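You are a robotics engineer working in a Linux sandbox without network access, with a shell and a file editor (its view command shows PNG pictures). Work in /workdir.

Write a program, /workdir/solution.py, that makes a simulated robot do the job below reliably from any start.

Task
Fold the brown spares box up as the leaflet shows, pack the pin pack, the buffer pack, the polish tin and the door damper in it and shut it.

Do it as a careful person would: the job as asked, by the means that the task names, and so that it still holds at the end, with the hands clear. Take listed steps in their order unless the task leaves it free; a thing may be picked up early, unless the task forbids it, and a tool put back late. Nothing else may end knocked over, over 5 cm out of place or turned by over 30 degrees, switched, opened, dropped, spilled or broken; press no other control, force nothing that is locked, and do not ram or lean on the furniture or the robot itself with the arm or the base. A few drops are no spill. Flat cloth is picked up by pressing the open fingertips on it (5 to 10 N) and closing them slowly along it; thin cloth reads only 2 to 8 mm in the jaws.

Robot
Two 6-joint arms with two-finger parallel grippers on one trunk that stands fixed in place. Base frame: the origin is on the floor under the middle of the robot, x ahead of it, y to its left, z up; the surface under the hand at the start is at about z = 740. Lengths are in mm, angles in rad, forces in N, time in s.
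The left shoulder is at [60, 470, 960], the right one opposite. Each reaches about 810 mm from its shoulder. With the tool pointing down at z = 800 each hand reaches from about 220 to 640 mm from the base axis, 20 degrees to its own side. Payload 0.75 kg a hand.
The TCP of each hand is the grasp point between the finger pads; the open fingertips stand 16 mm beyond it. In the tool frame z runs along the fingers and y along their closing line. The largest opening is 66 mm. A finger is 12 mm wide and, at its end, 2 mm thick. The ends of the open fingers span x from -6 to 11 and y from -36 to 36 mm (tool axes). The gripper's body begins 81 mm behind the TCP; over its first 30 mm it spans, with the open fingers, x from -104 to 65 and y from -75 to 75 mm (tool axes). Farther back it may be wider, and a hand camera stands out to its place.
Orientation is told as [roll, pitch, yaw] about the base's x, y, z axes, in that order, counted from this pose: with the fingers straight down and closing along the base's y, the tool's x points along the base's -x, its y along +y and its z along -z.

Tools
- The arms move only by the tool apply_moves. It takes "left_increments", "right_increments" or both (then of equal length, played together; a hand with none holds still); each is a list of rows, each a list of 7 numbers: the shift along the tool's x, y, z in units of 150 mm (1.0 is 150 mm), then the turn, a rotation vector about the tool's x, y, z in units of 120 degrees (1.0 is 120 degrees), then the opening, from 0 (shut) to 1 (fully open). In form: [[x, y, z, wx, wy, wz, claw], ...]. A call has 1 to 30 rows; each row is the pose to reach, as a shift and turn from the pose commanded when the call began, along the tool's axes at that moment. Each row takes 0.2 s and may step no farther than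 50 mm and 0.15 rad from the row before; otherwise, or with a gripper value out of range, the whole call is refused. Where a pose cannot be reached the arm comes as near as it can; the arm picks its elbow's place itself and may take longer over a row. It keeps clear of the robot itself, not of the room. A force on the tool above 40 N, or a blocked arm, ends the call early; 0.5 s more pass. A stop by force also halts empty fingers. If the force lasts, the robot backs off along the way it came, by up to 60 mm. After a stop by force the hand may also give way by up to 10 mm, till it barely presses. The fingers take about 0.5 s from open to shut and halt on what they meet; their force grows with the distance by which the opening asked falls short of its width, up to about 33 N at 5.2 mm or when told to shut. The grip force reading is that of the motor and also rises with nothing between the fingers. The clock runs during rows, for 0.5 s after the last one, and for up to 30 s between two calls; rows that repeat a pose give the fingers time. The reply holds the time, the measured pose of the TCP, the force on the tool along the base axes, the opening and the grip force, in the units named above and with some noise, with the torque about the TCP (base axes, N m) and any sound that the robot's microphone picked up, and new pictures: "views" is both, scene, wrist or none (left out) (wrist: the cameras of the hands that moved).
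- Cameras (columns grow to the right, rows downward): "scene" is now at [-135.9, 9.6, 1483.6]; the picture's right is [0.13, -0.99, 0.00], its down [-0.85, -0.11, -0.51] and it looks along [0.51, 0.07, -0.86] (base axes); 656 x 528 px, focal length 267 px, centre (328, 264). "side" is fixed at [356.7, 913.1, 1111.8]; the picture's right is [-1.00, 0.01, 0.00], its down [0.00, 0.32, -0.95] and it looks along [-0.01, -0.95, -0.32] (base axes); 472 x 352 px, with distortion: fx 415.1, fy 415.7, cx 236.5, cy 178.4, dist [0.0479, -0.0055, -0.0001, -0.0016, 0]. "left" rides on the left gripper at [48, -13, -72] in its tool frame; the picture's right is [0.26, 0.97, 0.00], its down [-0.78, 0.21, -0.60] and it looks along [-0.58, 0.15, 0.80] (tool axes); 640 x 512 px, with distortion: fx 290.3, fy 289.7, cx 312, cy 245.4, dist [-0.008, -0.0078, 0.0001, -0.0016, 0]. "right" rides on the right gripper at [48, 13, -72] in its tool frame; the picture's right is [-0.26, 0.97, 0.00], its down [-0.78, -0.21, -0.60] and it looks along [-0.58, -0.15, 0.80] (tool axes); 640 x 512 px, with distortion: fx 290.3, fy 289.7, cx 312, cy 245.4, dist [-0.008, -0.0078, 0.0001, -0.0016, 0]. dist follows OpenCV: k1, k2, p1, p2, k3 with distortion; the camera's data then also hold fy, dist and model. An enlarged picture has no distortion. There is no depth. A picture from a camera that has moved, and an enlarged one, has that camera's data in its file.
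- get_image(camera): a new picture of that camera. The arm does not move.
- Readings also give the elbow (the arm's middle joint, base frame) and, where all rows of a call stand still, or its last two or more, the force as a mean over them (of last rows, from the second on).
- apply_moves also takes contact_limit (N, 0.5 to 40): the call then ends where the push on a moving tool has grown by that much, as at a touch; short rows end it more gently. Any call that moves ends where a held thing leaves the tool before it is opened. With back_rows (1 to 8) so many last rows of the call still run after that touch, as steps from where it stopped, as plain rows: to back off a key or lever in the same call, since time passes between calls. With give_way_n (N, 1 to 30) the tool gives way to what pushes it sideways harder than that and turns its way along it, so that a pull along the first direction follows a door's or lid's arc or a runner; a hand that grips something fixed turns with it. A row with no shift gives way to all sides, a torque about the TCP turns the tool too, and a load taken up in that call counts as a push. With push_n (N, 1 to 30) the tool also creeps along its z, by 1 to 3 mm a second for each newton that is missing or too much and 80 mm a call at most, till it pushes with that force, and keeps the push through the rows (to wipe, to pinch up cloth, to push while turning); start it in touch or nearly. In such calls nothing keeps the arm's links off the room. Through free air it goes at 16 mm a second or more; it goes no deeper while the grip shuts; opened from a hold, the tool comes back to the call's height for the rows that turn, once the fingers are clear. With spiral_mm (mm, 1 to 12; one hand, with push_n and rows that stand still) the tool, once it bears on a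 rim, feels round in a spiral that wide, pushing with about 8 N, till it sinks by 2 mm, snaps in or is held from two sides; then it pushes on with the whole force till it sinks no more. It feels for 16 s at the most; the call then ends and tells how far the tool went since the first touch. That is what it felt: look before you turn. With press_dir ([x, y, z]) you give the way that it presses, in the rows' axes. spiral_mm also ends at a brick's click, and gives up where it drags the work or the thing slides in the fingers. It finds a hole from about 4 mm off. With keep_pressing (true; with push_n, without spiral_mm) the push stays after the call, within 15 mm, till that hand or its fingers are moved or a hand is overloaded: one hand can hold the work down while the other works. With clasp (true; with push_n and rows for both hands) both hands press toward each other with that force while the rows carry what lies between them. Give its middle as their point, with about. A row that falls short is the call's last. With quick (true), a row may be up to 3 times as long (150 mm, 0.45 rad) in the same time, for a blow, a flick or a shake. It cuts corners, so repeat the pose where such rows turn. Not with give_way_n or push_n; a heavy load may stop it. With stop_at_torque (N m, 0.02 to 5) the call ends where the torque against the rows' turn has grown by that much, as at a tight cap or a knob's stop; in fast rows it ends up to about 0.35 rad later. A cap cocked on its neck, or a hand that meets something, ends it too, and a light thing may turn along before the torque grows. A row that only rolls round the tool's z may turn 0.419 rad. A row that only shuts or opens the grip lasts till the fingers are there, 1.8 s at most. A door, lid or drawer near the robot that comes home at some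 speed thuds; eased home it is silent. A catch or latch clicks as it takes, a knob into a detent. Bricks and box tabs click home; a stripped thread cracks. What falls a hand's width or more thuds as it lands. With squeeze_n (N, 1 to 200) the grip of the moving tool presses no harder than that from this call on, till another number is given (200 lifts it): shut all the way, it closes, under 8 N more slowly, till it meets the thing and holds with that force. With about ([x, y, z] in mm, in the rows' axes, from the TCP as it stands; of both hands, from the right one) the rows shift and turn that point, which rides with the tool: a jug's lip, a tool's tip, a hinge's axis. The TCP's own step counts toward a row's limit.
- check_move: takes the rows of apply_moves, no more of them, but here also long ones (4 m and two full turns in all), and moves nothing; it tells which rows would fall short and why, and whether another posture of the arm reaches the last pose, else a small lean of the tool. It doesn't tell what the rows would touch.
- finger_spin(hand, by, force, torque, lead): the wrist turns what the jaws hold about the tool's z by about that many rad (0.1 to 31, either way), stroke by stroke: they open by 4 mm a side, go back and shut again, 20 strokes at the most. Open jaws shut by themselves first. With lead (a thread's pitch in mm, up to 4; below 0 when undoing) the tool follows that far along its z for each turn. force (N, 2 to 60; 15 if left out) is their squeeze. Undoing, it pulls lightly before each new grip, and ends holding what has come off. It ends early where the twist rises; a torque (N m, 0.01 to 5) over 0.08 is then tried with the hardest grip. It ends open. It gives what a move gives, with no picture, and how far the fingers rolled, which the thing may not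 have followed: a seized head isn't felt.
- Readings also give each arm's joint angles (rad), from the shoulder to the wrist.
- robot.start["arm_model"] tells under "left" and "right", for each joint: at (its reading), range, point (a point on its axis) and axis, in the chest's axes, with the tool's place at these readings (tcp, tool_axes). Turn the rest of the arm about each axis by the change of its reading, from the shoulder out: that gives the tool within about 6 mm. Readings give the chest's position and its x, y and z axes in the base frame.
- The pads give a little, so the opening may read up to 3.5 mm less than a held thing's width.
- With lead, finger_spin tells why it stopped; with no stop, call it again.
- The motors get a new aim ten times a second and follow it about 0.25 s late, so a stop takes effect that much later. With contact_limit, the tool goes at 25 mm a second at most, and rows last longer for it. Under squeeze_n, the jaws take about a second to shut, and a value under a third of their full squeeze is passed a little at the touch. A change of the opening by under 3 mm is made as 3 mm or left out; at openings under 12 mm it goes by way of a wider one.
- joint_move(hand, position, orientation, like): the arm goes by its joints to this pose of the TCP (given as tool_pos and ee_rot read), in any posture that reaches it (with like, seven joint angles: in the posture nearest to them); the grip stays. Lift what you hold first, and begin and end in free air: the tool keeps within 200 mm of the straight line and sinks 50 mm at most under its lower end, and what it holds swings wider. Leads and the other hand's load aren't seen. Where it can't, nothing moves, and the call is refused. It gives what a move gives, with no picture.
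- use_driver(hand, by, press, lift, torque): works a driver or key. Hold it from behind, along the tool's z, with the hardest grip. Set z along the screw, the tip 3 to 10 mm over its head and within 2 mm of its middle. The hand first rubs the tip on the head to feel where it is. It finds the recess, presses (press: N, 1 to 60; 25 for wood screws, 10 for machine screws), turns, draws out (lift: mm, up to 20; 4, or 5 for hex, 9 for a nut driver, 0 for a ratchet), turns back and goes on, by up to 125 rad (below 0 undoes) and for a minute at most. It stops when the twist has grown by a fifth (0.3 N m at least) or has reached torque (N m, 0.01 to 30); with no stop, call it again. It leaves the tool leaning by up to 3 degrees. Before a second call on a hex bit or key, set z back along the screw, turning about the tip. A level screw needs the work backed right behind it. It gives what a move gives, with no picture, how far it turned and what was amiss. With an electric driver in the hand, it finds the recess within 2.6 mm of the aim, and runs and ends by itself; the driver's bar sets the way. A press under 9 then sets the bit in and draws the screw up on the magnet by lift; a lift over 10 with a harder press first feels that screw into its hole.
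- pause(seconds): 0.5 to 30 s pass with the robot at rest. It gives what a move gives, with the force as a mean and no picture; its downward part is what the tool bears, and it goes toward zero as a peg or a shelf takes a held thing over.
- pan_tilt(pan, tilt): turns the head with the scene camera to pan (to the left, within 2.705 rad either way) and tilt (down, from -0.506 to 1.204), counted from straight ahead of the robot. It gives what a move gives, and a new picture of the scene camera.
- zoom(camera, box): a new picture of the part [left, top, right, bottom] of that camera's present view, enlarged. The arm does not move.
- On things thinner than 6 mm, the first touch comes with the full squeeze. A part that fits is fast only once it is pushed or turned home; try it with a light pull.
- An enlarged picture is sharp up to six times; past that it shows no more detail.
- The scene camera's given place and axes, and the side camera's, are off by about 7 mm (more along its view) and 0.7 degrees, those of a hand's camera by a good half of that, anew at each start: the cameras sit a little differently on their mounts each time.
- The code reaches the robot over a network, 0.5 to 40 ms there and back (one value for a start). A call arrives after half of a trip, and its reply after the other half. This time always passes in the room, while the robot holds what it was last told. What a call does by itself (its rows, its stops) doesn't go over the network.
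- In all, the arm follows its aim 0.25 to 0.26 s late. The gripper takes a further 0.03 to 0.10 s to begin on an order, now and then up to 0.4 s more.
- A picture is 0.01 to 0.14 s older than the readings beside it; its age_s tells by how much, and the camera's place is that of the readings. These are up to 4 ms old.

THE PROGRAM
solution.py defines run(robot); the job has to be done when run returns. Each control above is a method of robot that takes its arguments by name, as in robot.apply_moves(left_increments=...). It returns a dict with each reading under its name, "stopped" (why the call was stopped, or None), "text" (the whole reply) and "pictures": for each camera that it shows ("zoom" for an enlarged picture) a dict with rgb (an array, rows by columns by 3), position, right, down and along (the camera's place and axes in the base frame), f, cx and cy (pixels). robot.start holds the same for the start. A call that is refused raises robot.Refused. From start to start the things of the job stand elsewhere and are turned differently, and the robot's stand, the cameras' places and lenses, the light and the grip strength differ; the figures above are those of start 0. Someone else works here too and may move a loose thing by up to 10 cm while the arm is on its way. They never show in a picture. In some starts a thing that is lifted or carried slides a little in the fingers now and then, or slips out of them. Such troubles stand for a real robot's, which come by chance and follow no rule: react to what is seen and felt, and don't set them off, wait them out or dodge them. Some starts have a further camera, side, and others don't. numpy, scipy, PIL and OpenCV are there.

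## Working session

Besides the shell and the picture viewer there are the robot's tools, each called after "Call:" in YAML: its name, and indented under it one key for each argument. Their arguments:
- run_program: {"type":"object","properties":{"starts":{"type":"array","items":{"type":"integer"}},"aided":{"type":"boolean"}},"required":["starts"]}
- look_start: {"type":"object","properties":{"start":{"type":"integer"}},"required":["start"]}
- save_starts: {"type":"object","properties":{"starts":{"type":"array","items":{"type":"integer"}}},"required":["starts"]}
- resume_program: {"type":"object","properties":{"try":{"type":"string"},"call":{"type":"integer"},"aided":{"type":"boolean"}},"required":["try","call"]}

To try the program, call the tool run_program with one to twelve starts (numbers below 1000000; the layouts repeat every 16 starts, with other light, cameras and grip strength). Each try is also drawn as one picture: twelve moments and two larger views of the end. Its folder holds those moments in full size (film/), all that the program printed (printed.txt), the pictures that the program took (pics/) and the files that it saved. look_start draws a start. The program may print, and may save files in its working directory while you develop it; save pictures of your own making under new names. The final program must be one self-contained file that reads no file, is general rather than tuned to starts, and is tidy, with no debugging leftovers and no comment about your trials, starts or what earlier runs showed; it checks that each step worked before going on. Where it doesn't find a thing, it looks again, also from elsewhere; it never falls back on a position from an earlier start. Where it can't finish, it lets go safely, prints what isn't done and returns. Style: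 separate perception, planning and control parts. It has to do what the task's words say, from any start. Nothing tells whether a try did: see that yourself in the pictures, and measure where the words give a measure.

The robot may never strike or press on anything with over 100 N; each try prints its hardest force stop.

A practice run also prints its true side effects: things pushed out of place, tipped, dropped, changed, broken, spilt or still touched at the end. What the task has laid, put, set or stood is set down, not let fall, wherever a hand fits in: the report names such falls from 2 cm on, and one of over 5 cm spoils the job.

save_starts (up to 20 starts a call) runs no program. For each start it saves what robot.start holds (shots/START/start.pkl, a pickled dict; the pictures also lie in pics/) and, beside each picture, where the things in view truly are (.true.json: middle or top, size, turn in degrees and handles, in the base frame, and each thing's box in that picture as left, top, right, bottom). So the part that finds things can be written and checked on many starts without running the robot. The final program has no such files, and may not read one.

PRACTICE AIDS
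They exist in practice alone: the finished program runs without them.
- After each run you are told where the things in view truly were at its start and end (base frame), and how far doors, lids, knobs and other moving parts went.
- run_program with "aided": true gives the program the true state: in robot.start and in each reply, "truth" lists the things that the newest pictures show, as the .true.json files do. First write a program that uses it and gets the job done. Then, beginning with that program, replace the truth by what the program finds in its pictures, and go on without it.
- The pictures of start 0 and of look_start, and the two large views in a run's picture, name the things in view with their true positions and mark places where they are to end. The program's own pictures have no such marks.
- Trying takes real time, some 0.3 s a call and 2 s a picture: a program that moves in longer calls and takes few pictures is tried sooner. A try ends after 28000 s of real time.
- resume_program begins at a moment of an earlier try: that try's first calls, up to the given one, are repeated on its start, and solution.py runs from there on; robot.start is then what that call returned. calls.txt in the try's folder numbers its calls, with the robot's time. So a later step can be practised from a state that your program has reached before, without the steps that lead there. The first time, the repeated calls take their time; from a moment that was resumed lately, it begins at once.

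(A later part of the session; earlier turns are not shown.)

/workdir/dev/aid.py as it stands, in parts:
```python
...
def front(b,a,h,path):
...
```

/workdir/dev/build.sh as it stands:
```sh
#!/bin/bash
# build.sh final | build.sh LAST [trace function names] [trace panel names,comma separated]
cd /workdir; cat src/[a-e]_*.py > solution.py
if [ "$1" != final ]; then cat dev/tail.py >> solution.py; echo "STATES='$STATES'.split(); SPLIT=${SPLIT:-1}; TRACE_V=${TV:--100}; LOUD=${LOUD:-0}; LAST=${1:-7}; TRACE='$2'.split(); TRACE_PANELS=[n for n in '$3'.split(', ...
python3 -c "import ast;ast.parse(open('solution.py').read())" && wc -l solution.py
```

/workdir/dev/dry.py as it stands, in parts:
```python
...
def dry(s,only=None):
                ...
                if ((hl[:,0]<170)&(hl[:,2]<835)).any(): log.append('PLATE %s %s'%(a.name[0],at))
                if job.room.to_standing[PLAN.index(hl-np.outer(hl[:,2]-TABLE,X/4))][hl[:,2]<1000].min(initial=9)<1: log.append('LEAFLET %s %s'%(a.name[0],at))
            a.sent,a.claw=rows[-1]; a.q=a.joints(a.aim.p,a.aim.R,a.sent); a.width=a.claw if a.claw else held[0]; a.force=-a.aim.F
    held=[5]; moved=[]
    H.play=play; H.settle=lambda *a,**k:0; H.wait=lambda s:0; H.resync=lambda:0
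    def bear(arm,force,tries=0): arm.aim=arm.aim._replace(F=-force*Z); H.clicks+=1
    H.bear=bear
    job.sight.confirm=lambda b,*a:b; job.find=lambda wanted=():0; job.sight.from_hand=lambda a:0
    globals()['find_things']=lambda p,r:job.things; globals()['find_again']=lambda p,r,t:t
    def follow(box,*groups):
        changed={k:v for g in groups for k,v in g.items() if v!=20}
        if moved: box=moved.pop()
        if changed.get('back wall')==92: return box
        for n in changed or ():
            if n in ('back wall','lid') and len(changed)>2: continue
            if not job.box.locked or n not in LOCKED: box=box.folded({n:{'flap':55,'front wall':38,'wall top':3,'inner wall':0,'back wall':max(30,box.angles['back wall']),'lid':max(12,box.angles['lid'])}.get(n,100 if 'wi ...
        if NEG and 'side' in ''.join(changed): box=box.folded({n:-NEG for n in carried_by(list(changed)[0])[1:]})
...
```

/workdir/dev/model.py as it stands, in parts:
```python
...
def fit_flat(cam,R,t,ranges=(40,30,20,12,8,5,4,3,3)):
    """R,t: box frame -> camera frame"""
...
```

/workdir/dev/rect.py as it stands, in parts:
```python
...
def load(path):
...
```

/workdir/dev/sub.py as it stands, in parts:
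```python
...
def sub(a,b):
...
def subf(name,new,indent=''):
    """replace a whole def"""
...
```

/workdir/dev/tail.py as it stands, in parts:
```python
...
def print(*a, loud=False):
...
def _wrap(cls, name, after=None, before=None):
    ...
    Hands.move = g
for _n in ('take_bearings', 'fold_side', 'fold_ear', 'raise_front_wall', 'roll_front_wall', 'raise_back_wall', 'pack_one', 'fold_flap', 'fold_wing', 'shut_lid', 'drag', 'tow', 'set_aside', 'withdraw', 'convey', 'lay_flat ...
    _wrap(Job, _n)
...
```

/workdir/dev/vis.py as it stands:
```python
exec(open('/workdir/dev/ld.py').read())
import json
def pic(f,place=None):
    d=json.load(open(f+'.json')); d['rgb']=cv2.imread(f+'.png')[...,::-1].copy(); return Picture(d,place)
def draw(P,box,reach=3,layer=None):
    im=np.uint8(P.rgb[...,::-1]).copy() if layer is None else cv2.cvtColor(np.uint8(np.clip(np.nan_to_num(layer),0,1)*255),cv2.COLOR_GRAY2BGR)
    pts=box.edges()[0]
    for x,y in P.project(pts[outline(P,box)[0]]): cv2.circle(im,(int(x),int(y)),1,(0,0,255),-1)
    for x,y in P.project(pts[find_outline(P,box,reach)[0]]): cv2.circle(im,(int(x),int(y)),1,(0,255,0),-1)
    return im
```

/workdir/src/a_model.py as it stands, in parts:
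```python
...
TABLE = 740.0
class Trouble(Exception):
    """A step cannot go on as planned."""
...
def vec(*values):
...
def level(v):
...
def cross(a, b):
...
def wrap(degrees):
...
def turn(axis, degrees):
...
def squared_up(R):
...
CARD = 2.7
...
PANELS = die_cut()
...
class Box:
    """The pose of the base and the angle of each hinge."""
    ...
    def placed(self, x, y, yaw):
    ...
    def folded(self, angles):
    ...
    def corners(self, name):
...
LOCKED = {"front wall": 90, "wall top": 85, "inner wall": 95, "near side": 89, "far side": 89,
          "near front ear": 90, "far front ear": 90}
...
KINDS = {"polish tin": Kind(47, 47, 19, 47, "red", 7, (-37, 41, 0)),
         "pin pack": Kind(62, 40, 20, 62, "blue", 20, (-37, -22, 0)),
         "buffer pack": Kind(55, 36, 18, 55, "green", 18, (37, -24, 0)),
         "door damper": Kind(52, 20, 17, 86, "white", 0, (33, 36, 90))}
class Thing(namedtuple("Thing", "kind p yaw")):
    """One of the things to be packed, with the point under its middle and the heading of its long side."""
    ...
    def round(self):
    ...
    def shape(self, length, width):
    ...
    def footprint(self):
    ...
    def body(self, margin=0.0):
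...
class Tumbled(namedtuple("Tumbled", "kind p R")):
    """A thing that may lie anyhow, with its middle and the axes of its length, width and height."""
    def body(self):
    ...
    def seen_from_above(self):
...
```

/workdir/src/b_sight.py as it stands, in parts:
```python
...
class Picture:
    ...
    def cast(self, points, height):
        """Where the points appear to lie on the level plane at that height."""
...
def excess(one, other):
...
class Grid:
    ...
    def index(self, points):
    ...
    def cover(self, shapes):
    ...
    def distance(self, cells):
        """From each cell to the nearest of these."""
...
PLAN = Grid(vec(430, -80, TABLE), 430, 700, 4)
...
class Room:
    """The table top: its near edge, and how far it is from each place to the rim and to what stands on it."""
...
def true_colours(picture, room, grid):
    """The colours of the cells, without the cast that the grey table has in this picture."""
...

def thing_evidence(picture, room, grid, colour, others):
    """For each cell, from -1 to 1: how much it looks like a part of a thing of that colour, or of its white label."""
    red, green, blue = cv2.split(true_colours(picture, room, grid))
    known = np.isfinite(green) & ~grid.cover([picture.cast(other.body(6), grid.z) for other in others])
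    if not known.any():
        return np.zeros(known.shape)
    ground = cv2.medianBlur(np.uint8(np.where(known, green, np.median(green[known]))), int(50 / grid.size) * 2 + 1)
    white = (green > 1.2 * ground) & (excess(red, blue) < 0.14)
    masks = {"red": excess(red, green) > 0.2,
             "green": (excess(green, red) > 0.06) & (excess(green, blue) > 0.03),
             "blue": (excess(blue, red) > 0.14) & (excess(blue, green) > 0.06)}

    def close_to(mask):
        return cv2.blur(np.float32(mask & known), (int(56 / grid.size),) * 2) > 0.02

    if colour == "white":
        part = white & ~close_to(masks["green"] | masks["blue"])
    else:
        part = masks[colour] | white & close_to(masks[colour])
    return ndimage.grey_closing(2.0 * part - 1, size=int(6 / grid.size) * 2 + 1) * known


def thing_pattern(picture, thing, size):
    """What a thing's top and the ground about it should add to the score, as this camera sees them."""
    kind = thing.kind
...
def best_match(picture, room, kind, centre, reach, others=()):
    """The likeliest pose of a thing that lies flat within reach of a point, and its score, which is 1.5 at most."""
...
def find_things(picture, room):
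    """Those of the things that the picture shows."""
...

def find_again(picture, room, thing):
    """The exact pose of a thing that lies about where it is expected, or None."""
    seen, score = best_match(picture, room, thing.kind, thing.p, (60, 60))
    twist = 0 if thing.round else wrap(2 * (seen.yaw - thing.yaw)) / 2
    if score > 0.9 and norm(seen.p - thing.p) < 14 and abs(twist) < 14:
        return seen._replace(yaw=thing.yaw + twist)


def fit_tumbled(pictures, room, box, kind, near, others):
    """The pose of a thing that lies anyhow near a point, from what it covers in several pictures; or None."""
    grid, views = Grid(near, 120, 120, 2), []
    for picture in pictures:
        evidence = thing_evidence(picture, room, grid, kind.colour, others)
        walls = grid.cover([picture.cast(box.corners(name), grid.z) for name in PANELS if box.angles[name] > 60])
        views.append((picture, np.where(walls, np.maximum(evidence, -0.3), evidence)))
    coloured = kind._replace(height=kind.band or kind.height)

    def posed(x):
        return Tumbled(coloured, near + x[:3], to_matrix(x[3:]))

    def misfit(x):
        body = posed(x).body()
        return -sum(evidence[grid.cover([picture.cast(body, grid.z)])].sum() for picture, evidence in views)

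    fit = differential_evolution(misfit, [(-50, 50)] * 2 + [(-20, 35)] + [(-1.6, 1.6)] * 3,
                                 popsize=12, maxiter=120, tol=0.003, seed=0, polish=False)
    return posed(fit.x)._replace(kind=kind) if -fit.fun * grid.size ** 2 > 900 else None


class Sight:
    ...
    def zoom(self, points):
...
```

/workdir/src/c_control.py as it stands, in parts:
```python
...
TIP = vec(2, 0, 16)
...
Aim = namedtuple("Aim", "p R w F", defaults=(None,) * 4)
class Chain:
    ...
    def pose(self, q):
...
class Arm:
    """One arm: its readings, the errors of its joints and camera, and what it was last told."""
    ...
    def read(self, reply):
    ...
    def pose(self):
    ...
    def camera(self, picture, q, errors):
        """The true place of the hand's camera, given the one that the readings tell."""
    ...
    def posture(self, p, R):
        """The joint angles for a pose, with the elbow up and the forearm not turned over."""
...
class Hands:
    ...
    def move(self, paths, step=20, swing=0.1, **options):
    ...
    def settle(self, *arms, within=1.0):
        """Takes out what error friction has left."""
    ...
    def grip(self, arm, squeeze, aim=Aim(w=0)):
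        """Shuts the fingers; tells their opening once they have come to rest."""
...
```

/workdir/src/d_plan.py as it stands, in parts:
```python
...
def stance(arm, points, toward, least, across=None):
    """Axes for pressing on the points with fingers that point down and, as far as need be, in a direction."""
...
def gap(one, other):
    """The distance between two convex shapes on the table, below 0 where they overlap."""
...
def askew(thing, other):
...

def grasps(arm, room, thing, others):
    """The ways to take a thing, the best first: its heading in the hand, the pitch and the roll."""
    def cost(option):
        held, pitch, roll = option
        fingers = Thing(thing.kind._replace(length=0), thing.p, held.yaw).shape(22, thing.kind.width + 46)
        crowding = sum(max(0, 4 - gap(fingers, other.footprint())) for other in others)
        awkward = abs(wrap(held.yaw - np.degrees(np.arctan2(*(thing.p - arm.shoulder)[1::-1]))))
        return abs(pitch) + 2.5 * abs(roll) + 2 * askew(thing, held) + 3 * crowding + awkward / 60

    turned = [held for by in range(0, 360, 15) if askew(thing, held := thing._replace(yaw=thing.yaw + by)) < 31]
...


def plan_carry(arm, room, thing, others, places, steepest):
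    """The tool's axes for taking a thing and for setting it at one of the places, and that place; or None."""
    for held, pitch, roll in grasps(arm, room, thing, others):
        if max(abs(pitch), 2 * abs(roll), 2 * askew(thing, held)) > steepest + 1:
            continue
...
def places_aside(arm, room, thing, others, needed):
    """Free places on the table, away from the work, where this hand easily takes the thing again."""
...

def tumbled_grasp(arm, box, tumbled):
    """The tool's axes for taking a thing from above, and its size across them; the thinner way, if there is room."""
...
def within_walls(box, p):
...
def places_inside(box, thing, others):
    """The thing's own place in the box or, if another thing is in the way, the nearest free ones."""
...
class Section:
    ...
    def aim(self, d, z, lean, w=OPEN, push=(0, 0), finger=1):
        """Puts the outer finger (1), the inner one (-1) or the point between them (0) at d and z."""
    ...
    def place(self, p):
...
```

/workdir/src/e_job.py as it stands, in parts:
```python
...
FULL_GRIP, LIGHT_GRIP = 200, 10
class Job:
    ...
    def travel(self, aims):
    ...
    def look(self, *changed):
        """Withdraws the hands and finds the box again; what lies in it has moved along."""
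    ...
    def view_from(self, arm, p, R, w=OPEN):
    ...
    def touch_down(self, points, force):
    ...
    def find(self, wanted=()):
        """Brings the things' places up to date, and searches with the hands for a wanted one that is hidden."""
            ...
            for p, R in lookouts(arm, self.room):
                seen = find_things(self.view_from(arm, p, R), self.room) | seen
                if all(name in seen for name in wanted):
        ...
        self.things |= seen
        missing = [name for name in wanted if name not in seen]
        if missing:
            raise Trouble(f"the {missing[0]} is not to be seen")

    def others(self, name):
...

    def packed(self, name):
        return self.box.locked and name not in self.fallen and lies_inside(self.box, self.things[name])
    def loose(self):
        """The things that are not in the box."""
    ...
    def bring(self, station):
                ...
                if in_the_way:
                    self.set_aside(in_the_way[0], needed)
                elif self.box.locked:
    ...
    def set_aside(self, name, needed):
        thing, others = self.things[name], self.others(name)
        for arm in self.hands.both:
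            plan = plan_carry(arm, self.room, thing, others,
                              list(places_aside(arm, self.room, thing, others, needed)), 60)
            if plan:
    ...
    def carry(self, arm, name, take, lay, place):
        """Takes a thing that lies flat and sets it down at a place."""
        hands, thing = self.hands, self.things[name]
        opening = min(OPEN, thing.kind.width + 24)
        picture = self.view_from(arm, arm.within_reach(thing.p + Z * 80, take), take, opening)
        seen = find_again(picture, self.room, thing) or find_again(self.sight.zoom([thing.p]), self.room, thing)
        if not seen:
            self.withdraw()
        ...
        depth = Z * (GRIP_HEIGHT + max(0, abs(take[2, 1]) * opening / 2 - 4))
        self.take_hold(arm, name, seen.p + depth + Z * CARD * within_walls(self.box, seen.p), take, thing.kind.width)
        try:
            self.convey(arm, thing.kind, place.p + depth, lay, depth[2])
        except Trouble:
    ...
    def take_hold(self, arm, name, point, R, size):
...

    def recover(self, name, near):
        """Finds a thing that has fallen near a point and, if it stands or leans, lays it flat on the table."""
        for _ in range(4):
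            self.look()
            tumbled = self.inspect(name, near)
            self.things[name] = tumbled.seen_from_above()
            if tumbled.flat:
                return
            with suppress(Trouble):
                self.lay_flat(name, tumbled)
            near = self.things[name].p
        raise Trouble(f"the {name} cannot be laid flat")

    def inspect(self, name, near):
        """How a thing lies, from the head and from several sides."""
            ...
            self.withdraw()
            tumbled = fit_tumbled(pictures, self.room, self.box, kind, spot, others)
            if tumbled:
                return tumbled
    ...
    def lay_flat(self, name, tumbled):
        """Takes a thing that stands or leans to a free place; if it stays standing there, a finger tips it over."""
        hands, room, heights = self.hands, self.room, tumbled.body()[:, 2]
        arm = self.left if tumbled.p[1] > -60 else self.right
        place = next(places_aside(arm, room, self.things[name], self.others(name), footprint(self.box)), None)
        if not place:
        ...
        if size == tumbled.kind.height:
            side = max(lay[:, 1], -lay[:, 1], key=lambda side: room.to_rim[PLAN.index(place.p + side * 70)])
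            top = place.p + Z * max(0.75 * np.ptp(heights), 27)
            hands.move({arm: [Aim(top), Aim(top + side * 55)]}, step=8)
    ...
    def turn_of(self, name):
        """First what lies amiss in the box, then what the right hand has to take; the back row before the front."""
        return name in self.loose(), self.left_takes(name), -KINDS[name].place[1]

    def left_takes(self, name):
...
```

View /tmp/m.png

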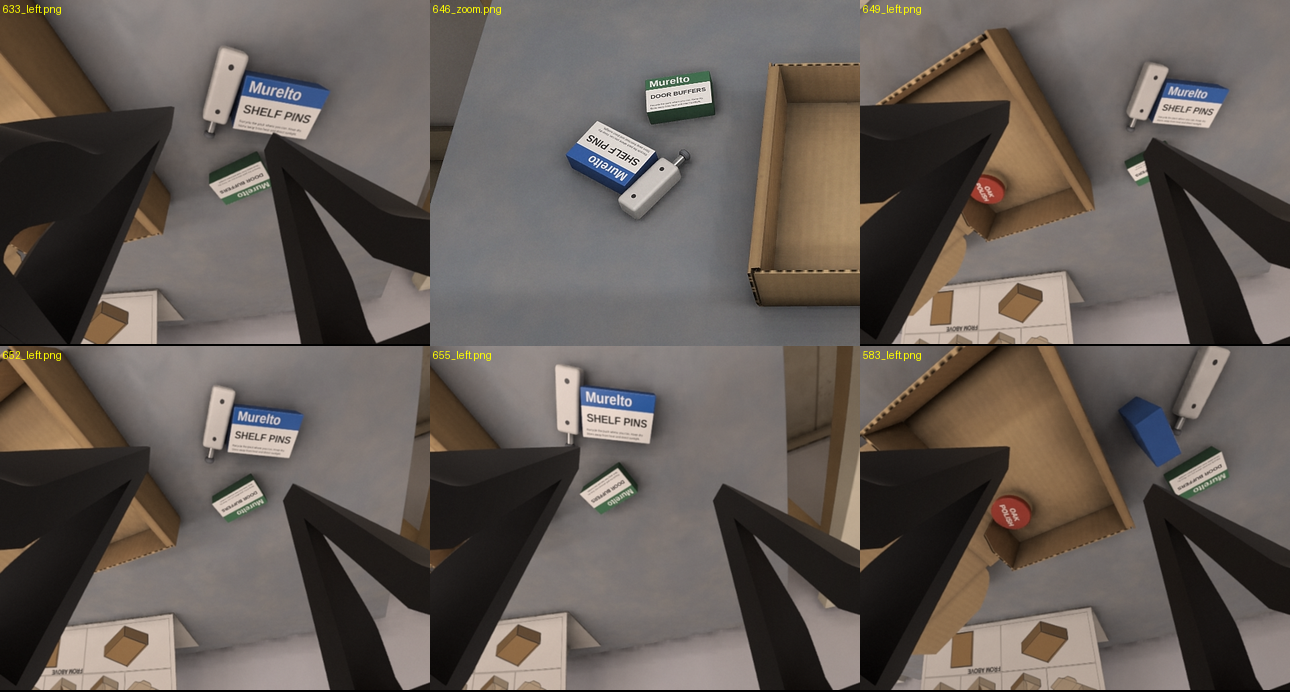

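```bash
cd /workdir; PYTHONPATH=dev python3 - <<'E'
from sub import *
sub('''        part = white & ~close_to(masks["green"] | masks["blue"])
''','''        part = white
        for label in {"green", "blue"} - {other.kind.colour for other in others}:
            part = part & ~close_to(masks[label])
''')
sub('''def find_again(picture, room, thing):''','''def find_again(picture, room, thing, others):''')
sub('''best_match(picture, room, thing.kind, thing.p, (60, 60))''','''best_match(picture, room, thing.kind, thing.p, (60, 60), others)''')
sub('''        hands, thing = self.hands, self.things[name]
        opening =''','''        hands, thing, others = self.hands, self.things[name], self.others(name)
        opening =''')
sub('''        seen = find_again(picture, self.room, thing) or find_again(self.sight.zoom([thing.p]), self.room, thing)
''','''        seen = (find_again(picture, self.room, thing, others)
                or find_again(self.sight.zoom([thing.p]), self.room, thing, others))
''')
sub('''def grasps(arm, room, thing, others):
    """The ways to take a thing, the best first: its heading in the hand, the pitch and the roll."""
    def cost(option):
        held, pitch, roll = option
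        fingers = Thing(thing.kind._replace(length=0), thing.p, held.yaw).shape(22, thing.kind.width + 46)
        crowding = sum(max(0, 4 - gap(fingers, other.footprint())) for other in others)
        awkward = abs(wrap(held.yaw - np.degrees(np.arctan2(*(thing.p - arm.shoulder)[1::-1]))))
        return abs(pitch) + 2.5 * abs(roll) + 2 * askew(thing, held) + 3 * crowding + awkward / 60
''','''def crowding(thing, others):
    """By how much the other things are in the way of the open fingers that take this one across its width."""
    fingers = thing._replace(kind=thing.kind._replace(length=0)).shape(22, thing.kind.width + 46)
    return sum(max(0, 4 - gap(fingers, other.footprint())) for other in others)


def grasps(arm, room, thing, others):
    """The ways to take a thing, the best first: its heading in the hand, the pitch and the roll."""
    def cost(option):
        held, pitch, roll = option
        awkward = abs(wrap(held.yaw - np.degrees(np.arctan2(*(thing.p - arm.shoulder)[1::-1]))))
        return abs(pitch) + 2.5 * abs(roll) + 2 * askew(thing, held) + 3 * crowding(held, others) + awkward / 60
''')
sub('''    def packed(self, name):''','''    def hemmed_in(self, name):
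        thing = self.things[name]
        return not thing.round and crowding(thing, self.others(name)) > 12

    def packed(self, name):''')
sub('''self.set_aside(in_the_way[0], needed)''','''self.set_aside(min(in_the_way, key=self.hemmed_in), needed)''')
sub('''        """First what lies amiss in the box, then what the right hand has to take; the back row before the front."""
        return name in self.loose(), self.left_takes(name), -KINDS[name].place[1]''','''        """First what lies amiss in the box, then what the right hand has to take; the back row before the front."""
        return name in self.loose(), self.hemmed_in(name), self.left_takes(name), -KINDS[name].place[1]''')
sub('''        hands, room, heights = self.hands, self.room, tumbled.body()[:, 2]
''','''        hands, room, others, heights = self.hands, self.room, self.others(name), tumbled.body()[:, 2]
''')
sub('''places_aside(arm, room, self.things[name], self.others(name), footprint(self.box))''','''places_aside(arm, room, self.things[name], others, footprint(self.box))''')
sub('''            side = max(lay[:, 1], -lay[:, 1], key=lambda side: room.to_rim[PLAN.index(place.p + side * 70)])
''','''            taken = footprint(self.box) | PLAN.cover([other.footprint() for other in others])
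            free = np.minimum(room.to_rim, PLAN.distance(taken))
            side = max(lay[:, 1], -lay[:, 1], key=lambda side: free[PLAN.index(place.p + side * 70)])
''')
E
sed -i "s/lambda p,r,t:t/lambda p,r,t,o:t/" dev/dry.py
cat dev/ld.py; cat > /tmp/t1.py <<'E'
exec(open('/workdir/dev/vis.py').read())
import pickle,time
d=pickle.load(open('/workdir/state/1_745.0.pkl','rb'))
room=Room.__new__(Room); room.__dict__=d['room']
rb=type('R',(),{})(); start=pickle.load(open('/workdir/shots/1/start.pkl','rb'))
arm=Arm(start,'left'); arm.errors=d['arms'][0][0]
def hand(f):
    P=pic(f); 
    # joint angles from the camera's pose
    cam=vec(48,-13,-72)-TIP; Rc=np.array([[0.26,0.97,0],[-0.78,0.21,-0.60],[-0.58,0.15,0.80]]).T
    R=squared_up(P.R@squared_up(Rc).T); p=P.p-R@cam; e=arm.errors; arm.errors=np.zeros(12); q=arm.posture(p,R); arm.errors=e
    P.p,P.R=arm.camera(P,q,e); return P
b='/workdir/runs/072_start1/pics/'
T=find_things(pic(b+'645_zoom',d['place']),room); print({n:(t.p[:2].round(),t.yaw) for n,t in T.items()})
o=[t for n,t in T.items() if n!='door damper']
for f in ('633_left','649_left','652_left','655_left'):
    t,s=best_match(hand(b+f),room,KINDS['door damper'],T['door damper'].p,(60,60),o); print(f,t.p[:2],t.yaw,round(s,2))
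box=Box(*d['box']).folded(LOCKED).placed(356,42,180)
t0=time.time(); r=fit_tumbled([pic(b+'646_zoom',d['place'])]+[hand(b+f) for f in ('649_left','652_left','655_left')],room,box,KINDS['door damper'],vec(368,213,TABLE+25),o); print(r.p,r.R[:,0].round(2),r.flat,time.time()-t0)
print({n:round(crowding(t,[x for x in T.values() if x is not t])) for n,t in T.items()})
E
python3 /tmp/t1.py; python3 dev/tt.py 2>&1 | tail -12
```

```text
import glob,pickle,sys
src=''.join(open(f).read() for f in sorted(glob.glob('/workdir/src/[a-e]_*.py'))); exec(compile(src,'solution.py','exec'))
np.set_printoptions(precision=1,suppress=True,linewidth=200)
{'polish tin': (array([404.,  -6.]), 0), 'pin pack': (array([398., 249.]), 60), 'buffer pack': (array([462., 203.]), 101)}
buffer W 33 low 1.29@110r 1.30@113l 1.33@113r 1.34@11r med 1.41 | false 0.28@12r(195) 0.28@104r(332) 0.27@108r(195) 0.27@103r(267) 0.26@116l(203)
buffer S 33 low 0.54@5s 0.92@109s 0.92@118s 1.05@117s med 1.30 | false 0.35@101s(17) 0.27@8s(104)
door d W 19 low 1.24@106l 1.28@116r 1.29@119l 1.34@11l med 1.39 | false 1.16@118r(160) 1.15@112r(548) 1.12@5r(95) 1.10@106r(288) 1.10@115l(153)
door d S 34 low 1.35@111s 1.36@15s 1.37@118s 1.38@116s med 1.42 | false 0.37@9s(145) 0.30@105s(484)
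pin pa W 26 low 0.28@5l 1.32@109l 1.33@118l 1.33@6l med 1.42 | false 0.25@106r(408) 0.24@5r(535) 0.23@111r(613) 0.23@113l(201) 0.23@1l(427)
pin pa S 32 low 0.78@118s 0.88@119s 1.10@7s 1.11@103s med 1.29 | false 0.22@109s(163)
polish W 24 low 1.22@3l 1.24@106l 1.29@119r 1.36@10l med 1.45 | false 1.40@6l(76) 1.04@118l(58) 0.32@7l(502) 0.28@119l(320) 0.28@0r(490)
polish S 32 low 0.40@8s 0.72@101s 0.82@112s 0.84@100s med 1.15 | falseTraceback (most recent call last):
  File "/tmp/t1.py", line 17, in <module>
    t,s=best_match(hand(b+f),room,KINDS['door damper'],T['door damper'].p,(60,60),o); print(f,t.p[:2],t.yaw,round(s,2))
                                                       ~^^^^^^^^^^^^^^^
KeyError: 'door damper'
```

```bash
cd /workdir; cat dev/tt.py; sed -i "s/^o=\[t for n,t in T.items() if n!='door damper'\]/o=list(T.values()); t,s=best_match(pic(b+'645_zoom',d['place']),room,KINDS['door damper'],(430,-80),(330,640),o); print(t.p,t.yaw,s); T['door damper']=t/" /tmp/t1.py; python3 /tmp/t1.py
```

```text
# scores of find_things on start pictures (truth known) 
import sys,json,os
src=''.join(open(f).read() for f in sorted(__import__('glob').glob('/workdir/src/[a-e]_*.py')))
src=src.replace("        if score > ","        LOG.append((name,score,thing))\n        if score > ")
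LOG=[]
exec(src); import pickle,glob
def pic(f,place=None):
    d=json.load(open(f+'.json')); d['rgb']=cv2.imread(f+'.png')[...,::-1].copy(); return Picture(d,place)
def rooms(s):
    f=f'/tmp/room{s}.pkl'
    if os.path.exists(f):
        d,place=pickle.load(open(f,'rb')); room=Room.__new__(Room); room.__dict__=d; return room,place
    P=pic(f'shots/{s}/pics/000_scene'); T={t['name']:t for t in json.load(open(f'shots/{s}/pics/000_scene.true.json'))['things']}
    b=T['brown spares box']; box=FLAT.placed(*b['centre'][:2],b['yaw'])
    place=camera_place(P,box,(12,8,5,4,3)) or (P.p,P.R); P.p,P.R=place
    room=Room(P,box); pickle.dump((room.__dict__,place),open(f,'wb')); return room,place
if __name__=='__main__':
  S=sys.argv[1:] or sorted(os.listdir('shots'),key=int); R={}
  for s in S:
    room,place=rooms(s)
    allT={t['name']:t for c in ('scene','left','right','side') if os.path.exists(f'shots/{s}/pics/000_{c}.true.json') for t in json.load(open(f'shots/{s}/pics/000_{c}.true.json'))['things']}
    for cam in ('scene','left','right'):
        P=pic(f'shots/{s}/pics/000_{cam}',place if cam=='scene' else None)
        LOG.clear(); found=find_things(P,room)
        for name,score,thing in LOG:
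            t=allT[name]; e=norm(thing.p[:2]-t['centre'][:2]); ok=e<(16 if cam=='scene' else 55)
            T=Thing(KINDS[name],vec(*t['centre'][:2],TABLE+18),t['yaw']); vis=np.isfinite(P.sample(P.brown,P.project(np.vstack([T.footprint(),T.p]))[:,None])).all()
            R.setdefault((name,cam=='scene'),[]).append((ok,vis,score,s+cam[0],e))
  for (name,scene),rows in sorted(R.items()):
    good=sorted((r[2],r[3]) for r in rows if r[0] and r[1]); bad=sorted(((r[2],r[3],r[4]) for r in rows if not r[0]),reverse=True)
    print(name[:6],'S' if scene else 'W',len(good),'low',*['%.2f@%s'%g for g in good[:4]],'med %.2f'%good[len(good)//2][0],'| false',*['%.2f@%s(%d)'%g for g in bad[:5]])
{'polish tin': (array([404.,  -6.]), 0), 'pin pack': (array([398., 249.]), 60), 'buffer pack': (array([462., 203.]), 101)}
[369. 214. 740.] 144 0.8409940004348755
633_left [368. 215.] 146 0.98
649_left [368. 214.] 143 1.01
652_left [368. 215.] 144 1.12
655_left [368. 215.] 144 1.22
[364.7 214.6 767.9] [ 0.8 -0.3 -0.5] False 0.9199357032775879
{'polish tin': 0, 'pin pack': 0, 'buffer pack': 0, 'door damper': 24}
```

```bash
cd /workdir; PYTHONPATH=dev python3 - <<'E'
from sub import *
sub('''    known = np.isfinite(green) & ~grid.cover([picture.cast(other.body(6), grid.z) for other in others])
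''','''    taken = grid.cover([picture.cast(other.body(6), grid.z) for other in others])
    known = np.isfinite(green) & ~taken
''')
sub('''size=int(6 / grid.size) * 2 + 1) * known
''','''size=int(6 / grid.size) * 2 + 1) * known - 0.4 * taken
''')
subf('find_things','''def find_things(picture, room, least_white=0.7):
    """Those of the things that the picture shows."""
    found = {}
    for name, kind in KINDS.items():
        thing, score = best_match(picture, room, kind, (430, -80), (330, 640), found.values())
        if score > (least_white if kind.colour == "white" else 0.7):
            found[name] = thing
    return found
''','')
sub('''seen = find_things(self.view_from(arm, p, R), self.room) | seen''','''seen = find_things(self.view_from(arm, p, R), self.room, least_white=1.2) | seen''')
sub('''def fit_tumbled(''','''def fit_flat(pictures, room, kind, near, others):
    """The pose of a thing near a point, if the pictures agree that it lies flat; or None."""
    matches = [best_match(picture, room, kind, near, (60, 60), others) for picture in pictures]
    good = [thing for thing, score in matches if score > 0.9]
    if len(good) >= 3 and np.ptp([thing.p for thing in good], axis=0).max() < 6:
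        return Tumbled(kind, good[0].p + Z * kind.height / 2, turn(Z, good[0].yaw))


def fit_tumbled(''')
sub('''            tumbled = fit_tumbled(pictures, self.room, self.box, kind, spot, others)
''','''            tumbled = (fit_flat(pictures, self.room, kind, spot, others)
                       or fit_tumbled(pictures, self.room, self.box, kind, spot, others))
''')
E
cat >> /tmp/t1.py <<'E'
print(fit_flat([pic(b+'646_zoom',d['place'])]+[hand(b+f) for f in ('649_left','652_left','655_left')],room,KINDS['door damper'],vec(368,213,TABLE+25),o)[1])
for f in ('583_left','586_left','589_left'):
    t,s=best_match(hand(b+f),room,KINDS['pin pack'],vec(371,166,0),(60,60),[]); print(f,t.p[:2],t.yaw,round(s,2))
E
sed -i 's/o=list(T.values())/T.pop("door damper",0); o=list(T.values())/' /tmp/t1.py; python3 /tmp/t1.py; sed -i 's/find_things(P,room)/find_things(P,room,0.7 if cam=="scene" else 1.2)/' dev/tt.py; python3 dev/tt.py 2>&1 | tail -8
export STATES="1_745.0 12_818.4"; export HOOK='
name, near = {1: ("pin pack", vec(365,150,TABLE)), 12: ("buffer pack", vec(390,100,TABLE))}[START]
job.box = job.box.placed(365, 40, 180); job.hands.adrift = True; job.look(); job.find(); job.fallen.add(name)
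try: job.recover(name, near)
except Trouble as e: print("RECOVER FAILED", e, loud=True)
'; LOUD=1 dev/build.sh 5
```

```text
{'polish tin': (array([404.,  -6.]), 0), 'pin pack': (array([398., 249.]), 60), 'buffer pack': (array([462., 203.]), 101), 'door damper': (array([369., 214.]), 144)}
[369. 214. 740.] 144 0.7158755660057068
633_left [369. 214.] 146 1.0
649_left [368. 214.] 143 0.97
652_left [368. 215.] 144 1.15
655_left [368. 214.] 146 1.27
[364.1 213.3 764.6] [ 0.8 -0.4 -0.4] False 1.0991878509521484
{'polish tin': 0, 'pin pack': 0, 'buffer pack': 0, 'door damper': 24}
[368.  214.  748.5]
583_left [392. 168.] 18 0.74
586_left [365. 167.] 153 0.65
589_left [373. 148.] 7 0.99
buffer W 33 low 1.29@110r 1.30@113l 1.33@113r 1.34@11r med 1.41 | false 0.24@108l(321) 0.24@108r(383) 0.24@12r(144) 0.24@8r(649) 0.24@103r(141)
buffer S 34 low 0.36@101s 0.54@5s 0.92@109s 0.92@118s med 1.30 | false 0.21@8s(202)
door d W 19 low 1.24@106l 1.28@116r 1.29@119l 1.34@11l med 1.39 | false 1.16@118r(160) 1.15@112r(548) 1.12@5r(95) 1.10@106r(288) 1.10@115l(153)
door d S 34 low 1.35@111s 1.36@15s 1.37@118s 1.38@116s med 1.42 | false 0.37@9s(145) 0.30@105s(484)
pin pa W 26 low 0.28@5l 1.32@109l 1.33@118l 1.33@6l med 1.42 | false 0.25@106r(408) 0.24@119r(172) 0.24@5r(535) 0.23@10l(382) 0.23@111r(613)
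pin pa S 32 low 0.78@118s 0.88@119s 1.10@7s 1.11@103s med 1.29 | false 0.22@109s(163)
polish W 24 low 1.22@3l 1.24@106l 1.29@119r 1.36@10l med 1.45 | false 1.40@6l(76) 1.04@118l(58) 0.32@7l(502) 0.28@119l(320) 0.28@0r(490)
polish S 32 low 0.40@8s 0.72@101s 0.82@112s 0.84@100s med 1.15 | false
2171 solution.py
```

Call:
resume_program:
  try: "071_start12"
  call: 591
  aided: true

```text
start 12: the program ran to its end; ended at 1139 s after 138 calls; force stops 3, the hardest at 48 N; side effects: buffer pack was let fall 3 cm into its place; picture: runs/073_start12/film.png
truly, at the start (base frame, mm): brown spares box middle [315.0, -128.0, 741.0], turned -149.0 degrees; pin pack middle [407.0, 131.0, 750.0], turned -168.0 degrees; brown spares box inside top [316.0, -130.0, 743.0], turned -149.0 degrees; buffer pack middle [566.0, 53.0, 749.0], turned -7.0 degrees; polish tin middle [222.0, 198.0, 749.0], turned -74.0 degrees; door damper middle [309.0, 122.0, 748.0], turned -154.0 degrees; brown spares box left front ear middle [364.0, 27.0, 741.0], turned to -0.0 degrees (shut 90.0, open 0.0); brown spares box back wall middle [370.0, -220.0, 741.0], turned to -0.0 degrees (shut 90.0, open 0.0); brown spares box right side middle [210.0, -191.0, 741.0], turned to 0.0 degrees (shut 90.0, open 0.0); brown spares box inner wall middle [230.0, 13.0, 741.0], turned to -0.0 degrees (shut 90.0, open 0.0); brown spares box left side middle [419.0, -65.0, 741.0], turned to 0.0 degrees (shut 90.0, open 0.0); brown spares box wall top middle [244.0, -12.0, 741.0], turned to -0.0 degrees (shut 90.0, open 0.0); brown spares box front wall middle [259.0, -36.0, 741.0], turned to -0.0 degrees (shut 90.0, open 0.0); brown spares box right back ear middle [266.0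, -283.0, 741.0], turned to 0.0 degrees (shut 90.0, open 0.0); brown spares box left back ear middle [475.0, -156.0, 741.0], turned to 0.0 degrees (shut 90.0, open 0.0); brown spares box right front ear middle [155.0, -99.0, 741.0], turned to -0.0 degrees (shut 90.0, open 0.0)
truly, at the end (base frame, mm): brown spares box middle [373.0, 36.0, 741.0], turned -180.0 degrees; pin pack middle [409.0, 60.0, 753.0], turned 85.0 degrees; brown spares box inside top [373.0, 34.0, 743.0], turned -180.0 degrees; buffer pack middle [351.0, 94.0, 761.0], turned 4.0 degrees; polish tin middle [409.0, -5.0, 752.0], turned 14.0 degrees; door damper middle [302.0, 238.0, 748.0], turned 137.0 degrees; brown spares box lid flap middle [374.0, -224.0, 878.0], turned to 1.4 degrees (shut 90.0, open 0.0); brown spares box lid middle [374.0, -149.0, 815.0], turned to 10.6 degrees (shut 90.0, open 0.0); brown spares box right lid wing middle [262.0, -152.0, 817.0], turned to 0.1 degrees (shut 90.0, open 0.0); brown spares box left lid wing middle [486.0, -151.0, 817.0], turned to 0.1 degrees (shut 90.0, open 0.0); brown spares box wall top middle [372.0, 115.0, 792.0], turned to 93.9 degrees (shut 90.0, open 0.0); brown spares box front wall middle [372.0, 118.0, 767.0], turned to 89.5 degrees (shut 90.0, open 0.0); brown spares box right front ear middle [305.0, 114.0, 767.0], turned to 89.6 degrees (shut 90.0, open 0.0); brown spares box inner wall middle [372.0, 111.0, 767.0], turned to 85.3 degrees (shut 90.0, open 0.0); brown spares box left front ear middle [439.0, 115.0, 767.0], turned to 89.6 degrees (shut 90.0, open 0.0); leaflet middle [665.0, -223.0, 873.0], turned -77.0 degrees
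truly, parts that move: brown spares box left front ear turns from 90 (shut) to 0 (open) degrees: -0 at the start, -56.5 to 146.9 on the way, 89.6 at the end; brown spares box back wall turns from 90 (shut) to 0 (open) degrees: -0 at the start, -0.1 to 83.3 on the way, 29 at the end; brown spares box right side turns from 90 (shut) to 0 (open) degrees: 0 at the start, 0 to 156.8 on the way, 90 at the end; brown spares box inner wall turns from 90 (shut) to 0 (open) degrees: -0 at the start, -1.5 to 109.6 on the way, 85.3 at the end; brown spares box left side turns from 90 (shut) to 0 (open) degrees: 0 at the start, 0 to 154.3 on the way, 90 at the end; brown spares box wall top turns from 90 (shut) to 0 (open) degrees: -0 at the start, -0.1 to 97.6 on the way, 93.9 at the end; brown spares box front wall turns from 90 (shut) to 0 (open) degrees: -0 at the start, -0 to 90.6 on the way, 89.5 at the end; brown spares box right back ear turns from 90 (shut) to 0 (open) degrees: 0 at the start, -65.1 to 158 on the way, 91.8 at the end
   #525 inspect buffer pack [386.2 106.5 787.8] L [ 0.5 -0.1 -0.9] T [ 0.1  1.  -0. ] TUMBLED | truth [385.0, 94.0, 788.0] -74.0 42
   #535 TROUBLE the fingers missed the buffer pack @ lay_flat:1629 take_hold:1575
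   #551 inspect buffer pack [347.4 100.4 756.2] L [1.  0.1 0.1] T [ 0.1 -1.  -0. ] TUMBLED | truth [347.0, 98.0, 761.0] 4.0 90
   #554 stopped in row 1 (left hand): the force on the tool passed its limit at 47 N (the readings are from after the stop); the commanded pose is now the measured one
   #554 TROUBLE stopped in row 1 (left hand): the force on the tool passed its limit at 47 N (the readings @ lay_flat:1629 take_hold:1571 settle:952
   #571 inspect buffer pack [348.8  98.9 756.3] L [1.  0.1 0.1] T [ 0.1 -1.  -0. ] TUMBLED | truth [349.0, 96.0, 761.0] 4.0 90
   #574 stopped in row 1 (left hand): the force on the tool passed its limit at 48 N (the readings are from after the stop); the commanded pose is now the measured one
   #574 TROUBLE stopped in row 1 (left hand): the force on the tool passed its limit at 48 N (the readings @ lay_flat:1629 take_hold:1571 settle:952
   #591 inspect buffer pack [349.9  97.1 755.3] L [1.  0.1 0.1] T [-0.1  1.   0. ] TUMBLED | truth [350.0, 95.0, 761.0] 4.0 90
   #594 stopped in row 1 (left hand): the force on the tool passed its limit at 48 N (the readings are from after the stop); the commanded pose is now the measured one
   #594 TROUBLE stopped in row 1 (left hand): the force on the tool passed its limit at 48 N (the readings @ lay_flat:1629 take_hold:1571 settle:952
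   #594 TROUBLE the buffer pack cannot be laid flat @ recover:1601
RECOVER FAILED the buffer pack cannot be laid flat
STEP 5 pack the things call 594 t 1036
FAILED 5 the buffer pack is not to be seen
```

```bash
cd /workdir
cd runs/073_start12/pics; ls *.png | tr '\n' ' ' | cut -c1-500; python3 ../../../dev/mont.py 4 330 $(ls *_left.png | head -6) $(ls *_zoom.png | sed -n '5p;8p')
```

```text
651_zoom.png 652_zoom.png 654_zoom.png 655_zoom.png 656_zoom.png 659_left.png 662_left.png 665_left.png 680_zoom.png 681_zoom.png 682_zoom.png 685_left.png 689_left.png 692_left.png 701_zoom.png 702_zoom.png 703_zoom.png 706_left.png 709_left.png 712_left.png 721_zoom.png 722_zoom.png 723_zoom.png 726_left.png 729_left.png 733_left.png 738_zoom.png 739_zoom.png 742_left.png 745_left.png 749_left.png 753_left.png 756_left.png 761_left.png 767_right.png 770_right.png 774_right.png 778_right.png 78
```

View /tmp/m.png

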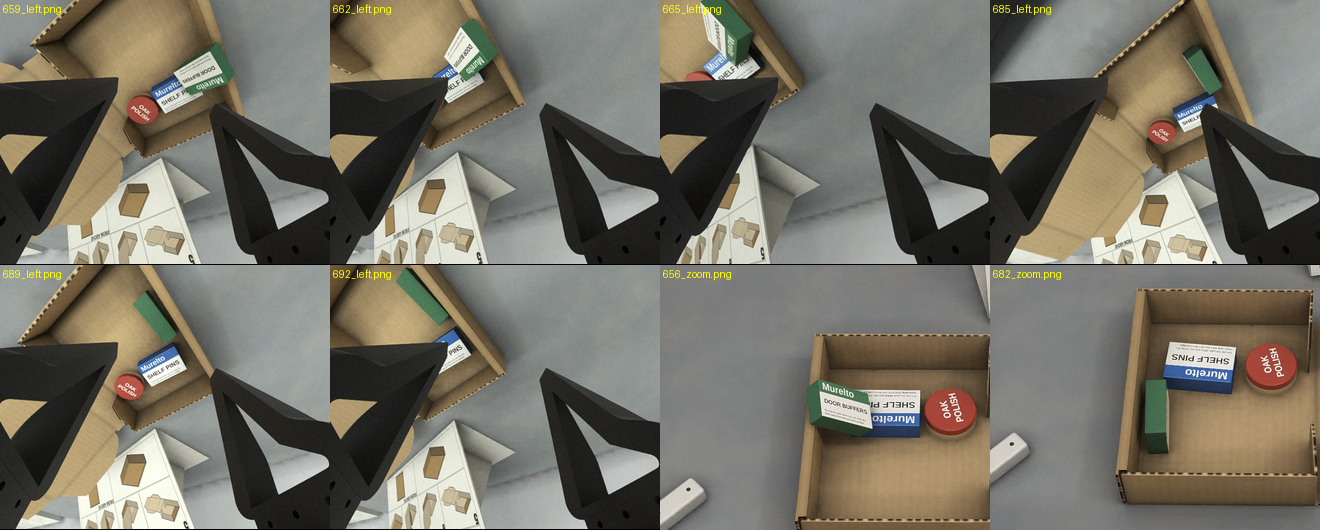

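```bash
cd /workdir; PYTHONPATH=dev python3 - <<'E'
from sub import *
import re
subf('thing_evidence','''def thing_evidence(picture, room, grid, colour, others):
    """For each cell, from -1 to 1: how much it looks like a part of a thing of that colour, or of its white label."""
    red, green, blue = cv2.split(true_colours(picture, room, grid))
    known = np.isfinite(green) & ~grid.cover([picture.cast(other.body(6), grid.z) for other in others])
    if not known.any():
        return np.zeros(known.shape)
    ground = cv2.medianBlur(np.uint8(np.where(known, green, np.median(green[known]))), int(50 / grid.size) * 2 + 1)
    white = (green > 1.2 * ground) & (excess(red, blue) < 0.14)
    masks = {"red": excess(red, green) > 0.2,
             "green": (excess(green, red) > 0.06) & (excess(green, blue) > 0.03),
             "blue": (excess(blue, red) > 0.14) & (excess(blue, green) > 0.06)}

    def close_to(mask):
        return cv2.blur(np.float32(mask), (int(56 / grid.size),) * 2) > 0.02

    if colour == "white":
        part = white
        for label in {"green", "blue"} - {other.kind.colour for other in others}:
            part = part & ~close_to(masks[label])
    else:
        part = masks[colour] | white & close_to(masks[colour])
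        known |= masks[colour]
    return ndimage.grey_closing(2.0 * part - 1, size=int(6 / grid.size) * 2 + 1) * known
''','')
subf('crowding','''def crowding(thing, obstacles):
    """By how much these shapes are in the way of the open fingers that take a thing across its width."""
    fingers = thing._replace(kind=thing.kind._replace(length=0)).shape(22, thing.kind.width + 46)
    return sum(max(0, 4 - gap(fingers, shape)) for shape in obstacles)
''','')
sub('def grasps(arm, room, thing, others):','def grasps(arm, room, thing, obstacles):')
sub('3 * crowding(held, others)','3 * crowding(held, obstacles)')
sub('def plan_carry(arm, room, thing, others, places, steepest):','def plan_carry(arm, room, thing, obstacles, places, steepest):')
sub('in grasps(arm, room, thing, others):','in grasps(arm, room, thing, obstacles):')
subf('tumbled_grasp','''def plan_nudge(room, box, tumbled, obstacles):
    """Where a fingertip bears on a thing, and the way to free room; one that stands is drawn across its thin side."""
    kind, p, R = tumbled
    taken = PLAN.cover([*obstacles, *(box.corners(name) for name in PANELS if name != "base")])
    free = np.minimum(np.minimum(room.to_rim, PLAN.distance(taken)), 40)

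    def merit(way):
        return np.mean([free[PLAN.index(p + way * d)] for d in (15, 30, 45, 60)]) + 12 * abs(way @ R[:, 2])

    way = max((turn(Z, angle) @ X for angle in range(0, 360, 15)), key=merit)
    height = np.min(vec(kind.length, kind.width, kind.height) / 2 / np.maximum(np.abs(R[2]), 0.01))
    return p + Z * height + way * max(0, 9 - free[PLAN.index(p)]), way
''','')
subf('hemmed_in','''    def obstacles(self, name):
        """The shapes of the other things and of the walls."""
        walls = ("near side", "far side", "front wall", "inner wall") if self.box.locked else ()
        return [other.footprint() for other in self.others(name)] + [self.box.corners(wall) for wall in walls]

    def hemmed_in(self, name):
        thing = self.things[name]
        turns = range(0, 180, 15) if thing.round else [thing.yaw]
        return min(crowding(thing._replace(yaw=yaw), self.obstacles(name)) for yaw in turns) > 12
''','    ')
sub('''            plan = plan_carry(arm, self.room, thing, others,
''','''            plan = plan_carry(arm, self.room, thing, self.obstacles(name),
''')
sub('''        thing, others = self.things[name], self.others(name)
        plan = plan_carry(arm, self.room, thing, others, places_inside(box, thing, others), 24 if arm.side > 0 else 48)
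''','''        thing = self.things[name]
        plan = plan_carry(arm, self.room, thing, self.obstacles(name), places_inside(box, thing, self.others(name)),
                          24 if arm.side > 0 else 48)
''')
sub('''        self.take_hold(arm, name, seen.p + depth + Z * CARD * within_walls(self.box, seen.p), take, thing.kind.width)
        try:
''','''        try:
            self.take_hold(arm, name, seen.p + depth + Z * CARD * within_walls(self.box, seen.p), take)
''')
subf('take_hold','''    def take_hold(self, arm, name, point, R):
        hands = self.hands
        hands.move({arm: [Aim(point + Z * 25, R)]})
        self.arrive(arm)
        hands.move({arm: [Aim(point)]}, step=10)
        self.arrive(arm)
        if abs(hands.grip(arm, LIGHT_GRIP) - KINDS[name].width) > 9:
            raise Trouble(f"the fingers missed the {name}")

    def arrive(self, arm):
        if arm.pose()[0][2] > arm.aim.p[2] + 8:
            raise Trouble("something is in the way of the fingers")
        self.hands.settle(arm, within=1.5)
''','    ')
subf('recover','''    def recover(self, name, near):
        """Finds a thing that has fallen near a point, and nudges it until it lies flat with room for the fingers."""
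        for _ in range(6):
            self.look()
            self.find()
            tumbled = self.inspect(name, near)
            self.things[name] = tumbled.seen_from_above()
            if tumbled.flat and not self.hemmed_in(name):
                return
            near = tumbled.p
            with suppress(Trouble):
                near = self.nudge(name, tumbled)
        raise Trouble(f"the {name} cannot be laid flat")
''','    ')
subf('lay_flat','''    def nudge(self, name, tumbled):
        """Draws a thing along with a fingertip on its top, so that it lies down if it stands; tells where to."""
        hands, arm = self.hands, self.left if tumbled.p[1] > -60 else self.right
        top, way = plan_nudge(self.room, self.box, tumbled, self.obstacles(name))
        ahead, end = level(top - arm.shoulder), top + way * 40
        R = stance(arm, [top, end, top + Z * 70], ahead, 0, way * np.copysign(1, way @ cross(Z, ahead)))
        self.travel({arm: Aim(vec(*top[:2], TABLE + 115), R, 0)})
        hands.move({arm: [Aim(top + Z * 14)]})
        self.arrive(arm)
        self.touch_down({arm: top}, 7)
        hands.move({arm: [Aim(vec(*end[:2], arm.aim.p[2]), F=3 * way - 7 * Z)]}, step=5, rest=1)
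        return end
''','    ')
sub('''        missing = [name for name in wanted if name not in seen]
        if missing:
            raise Trouble(f"the {missing[0]} is not to be seen")
''','''        for name in wanted:
            if name not in self.things:
                raise Trouble(f"the {name} is not to be seen")
            if name not in seen:
                self.recover(name, self.things[name].p)
''')
E
sed -i "s/'lay_flat'/'nudge'/" dev/tail.py; cat >> dev/tail.py <<'E'
_wrap(Job, 'nudge', after=lambda s, r, name, t: print('   #%d nudged to' % SPY.n, r, 'tip', s.left.pose()[0], 'F', s.left.force, loud=True))
E
cat > /tmp/t2.py <<'E'
exec(open('/workdir/dev/vis.py').read())
import pickle,time
d=pickle.load(open('/workdir/state/12_818.4.pkl','rb'))
room=Room.__new__(Room); room.__dict__=d['room']
start=pickle.load(open('/workdir/shots/12/start.pkl','rb'))
arm=Arm(start,'left'); arm.errors=d['arms'][0][0]
def hand(f):
    P=pic(f); cam=vec(48,-13,-72)-TIP; Rc=np.array([[0.26,0.97,0],[-0.78,0.21,-0.60],[-0.58,0.15,0.80]]).T
    R=squared_up(P.R@squared_up(Rc).T); p=P.p-R@cam; e=arm.errors; arm.errors=np.zeros(12); q=arm.posture(p,R); arm.errors=e
    P.p,P.R=arm.camera(P,q,e); return P
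b='/workdir/runs/073_start12/pics/'; k=KINDS['buffer pack']
for t,z,hs in (('655','656',('659','662','665')),('681','682',('685','689','692'))):
    T=find_things(pic(b+t+'_zoom',d['place']),room); print({n:(t.p[:2].round(),t.yaw) for n,t in T.items()}); T.pop('buffer pack',0); o=list(T.values())
    box=Box(*d['box']).folded(LOCKED).placed(368,40,180); Ps=[pic(b+z+'_zoom',d['place'])]+[hand(b+f+'_left') for f in hs]; near=vec(385 if z=='656' else 350,100,TABLE+25)
    r=fit_flat(Ps,room,k,near,o) or fit_tumbled(Ps,room,box,k,near,o); print(r.p,r.R[:,0].round(2),r.R[:,2].round(2),r.flat,plan_nudge(room,box,r,[x.footprint() for x in o]))
E
python3 /tmp/t2.py; python3 /tmp/t1.py; grep -n "^def run" dev/tail.py
```

```text
{'polish tin': (array([405.,  -2.]), 0), 'pin pack': (array([404.,  59.]), 82), 'buffer pack': (array([410., 110.]), 13), 'door damper': (array([306., 234.]), 137)}
[384.3  94.6 785.2] [ 0.2 -0.7 -0.6] [-0.  -0.7  0.8] False (array([381.4,  92.9, 797.2]), array([-0.9, -0.5,  0. ]))
{'polish tin': (array([405.,  -1.]), 0), 'pin pack': (array([406.,  66.]), 84), 'door damper': (array([306., 234.]), 137)}
[347.5 100.5 757.3] [1.  0.1 0.1] [ 0.1 -1.  -0. ] False (array([347.5, 100.5, 775.4]), array([-0.3, -1. ,  0. ]))
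{'polish tin': (array([404.,  -6.]), 0), 'pin pack': (array([398., 249.]), 60), 'buffer pack': (array([462., 203.]), 101), 'door damper': (array([369., 214.]), 144)}
[369. 214. 740.] 144 0.8409940004348755
633_left [368. 215.] 146 0.98
649_left [368. 214.] 143 1.01
652_left [368. 215.] 144 1.12
655_left [368. 215.] 144 1.22
[364.7 214.6 767.9] [ 0.8 -0.3 -0.5] False 0.9165818691253662
110:def run(robot):Traceback (most recent call last):
  File "/tmp/t1.py", line 20, in <module>
    print({n:round(crowding(t,[x for x in T.values() if x is not t])) for n,t in T.items()})
                   ~~~~~~~~^^^^^^^^^^^^^^^^^^^^^^^^^^^^^^^^^^^^^^^^^
  File "solution.py", line 1152, in crowding
    return sum(max(0, 4 - gap(fingers, other.footprint())) for other in others)
           ^^^^^^^^^^^^^^^^^^^^^^^^^^^^^^^^^^^^^^^^^^^^^^^^^^^^^^^^^^^
  File "solution.py", line 1152, in <genexpr>
    return sum(max(0, 4 - gap(fingers, other.footprint())) for other in others)
                          ^^^^^^^^^^^^^^^^^^^
  File "solution.py", line 1133, in gap
    return np.max((one[:, :2] @ directions).min(0) - (other[:, :2] @ directions).max(0))
                                                      ~~~~~^^^^^^^
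TypeError: tuple indices must be integers or slices, not tuple
```

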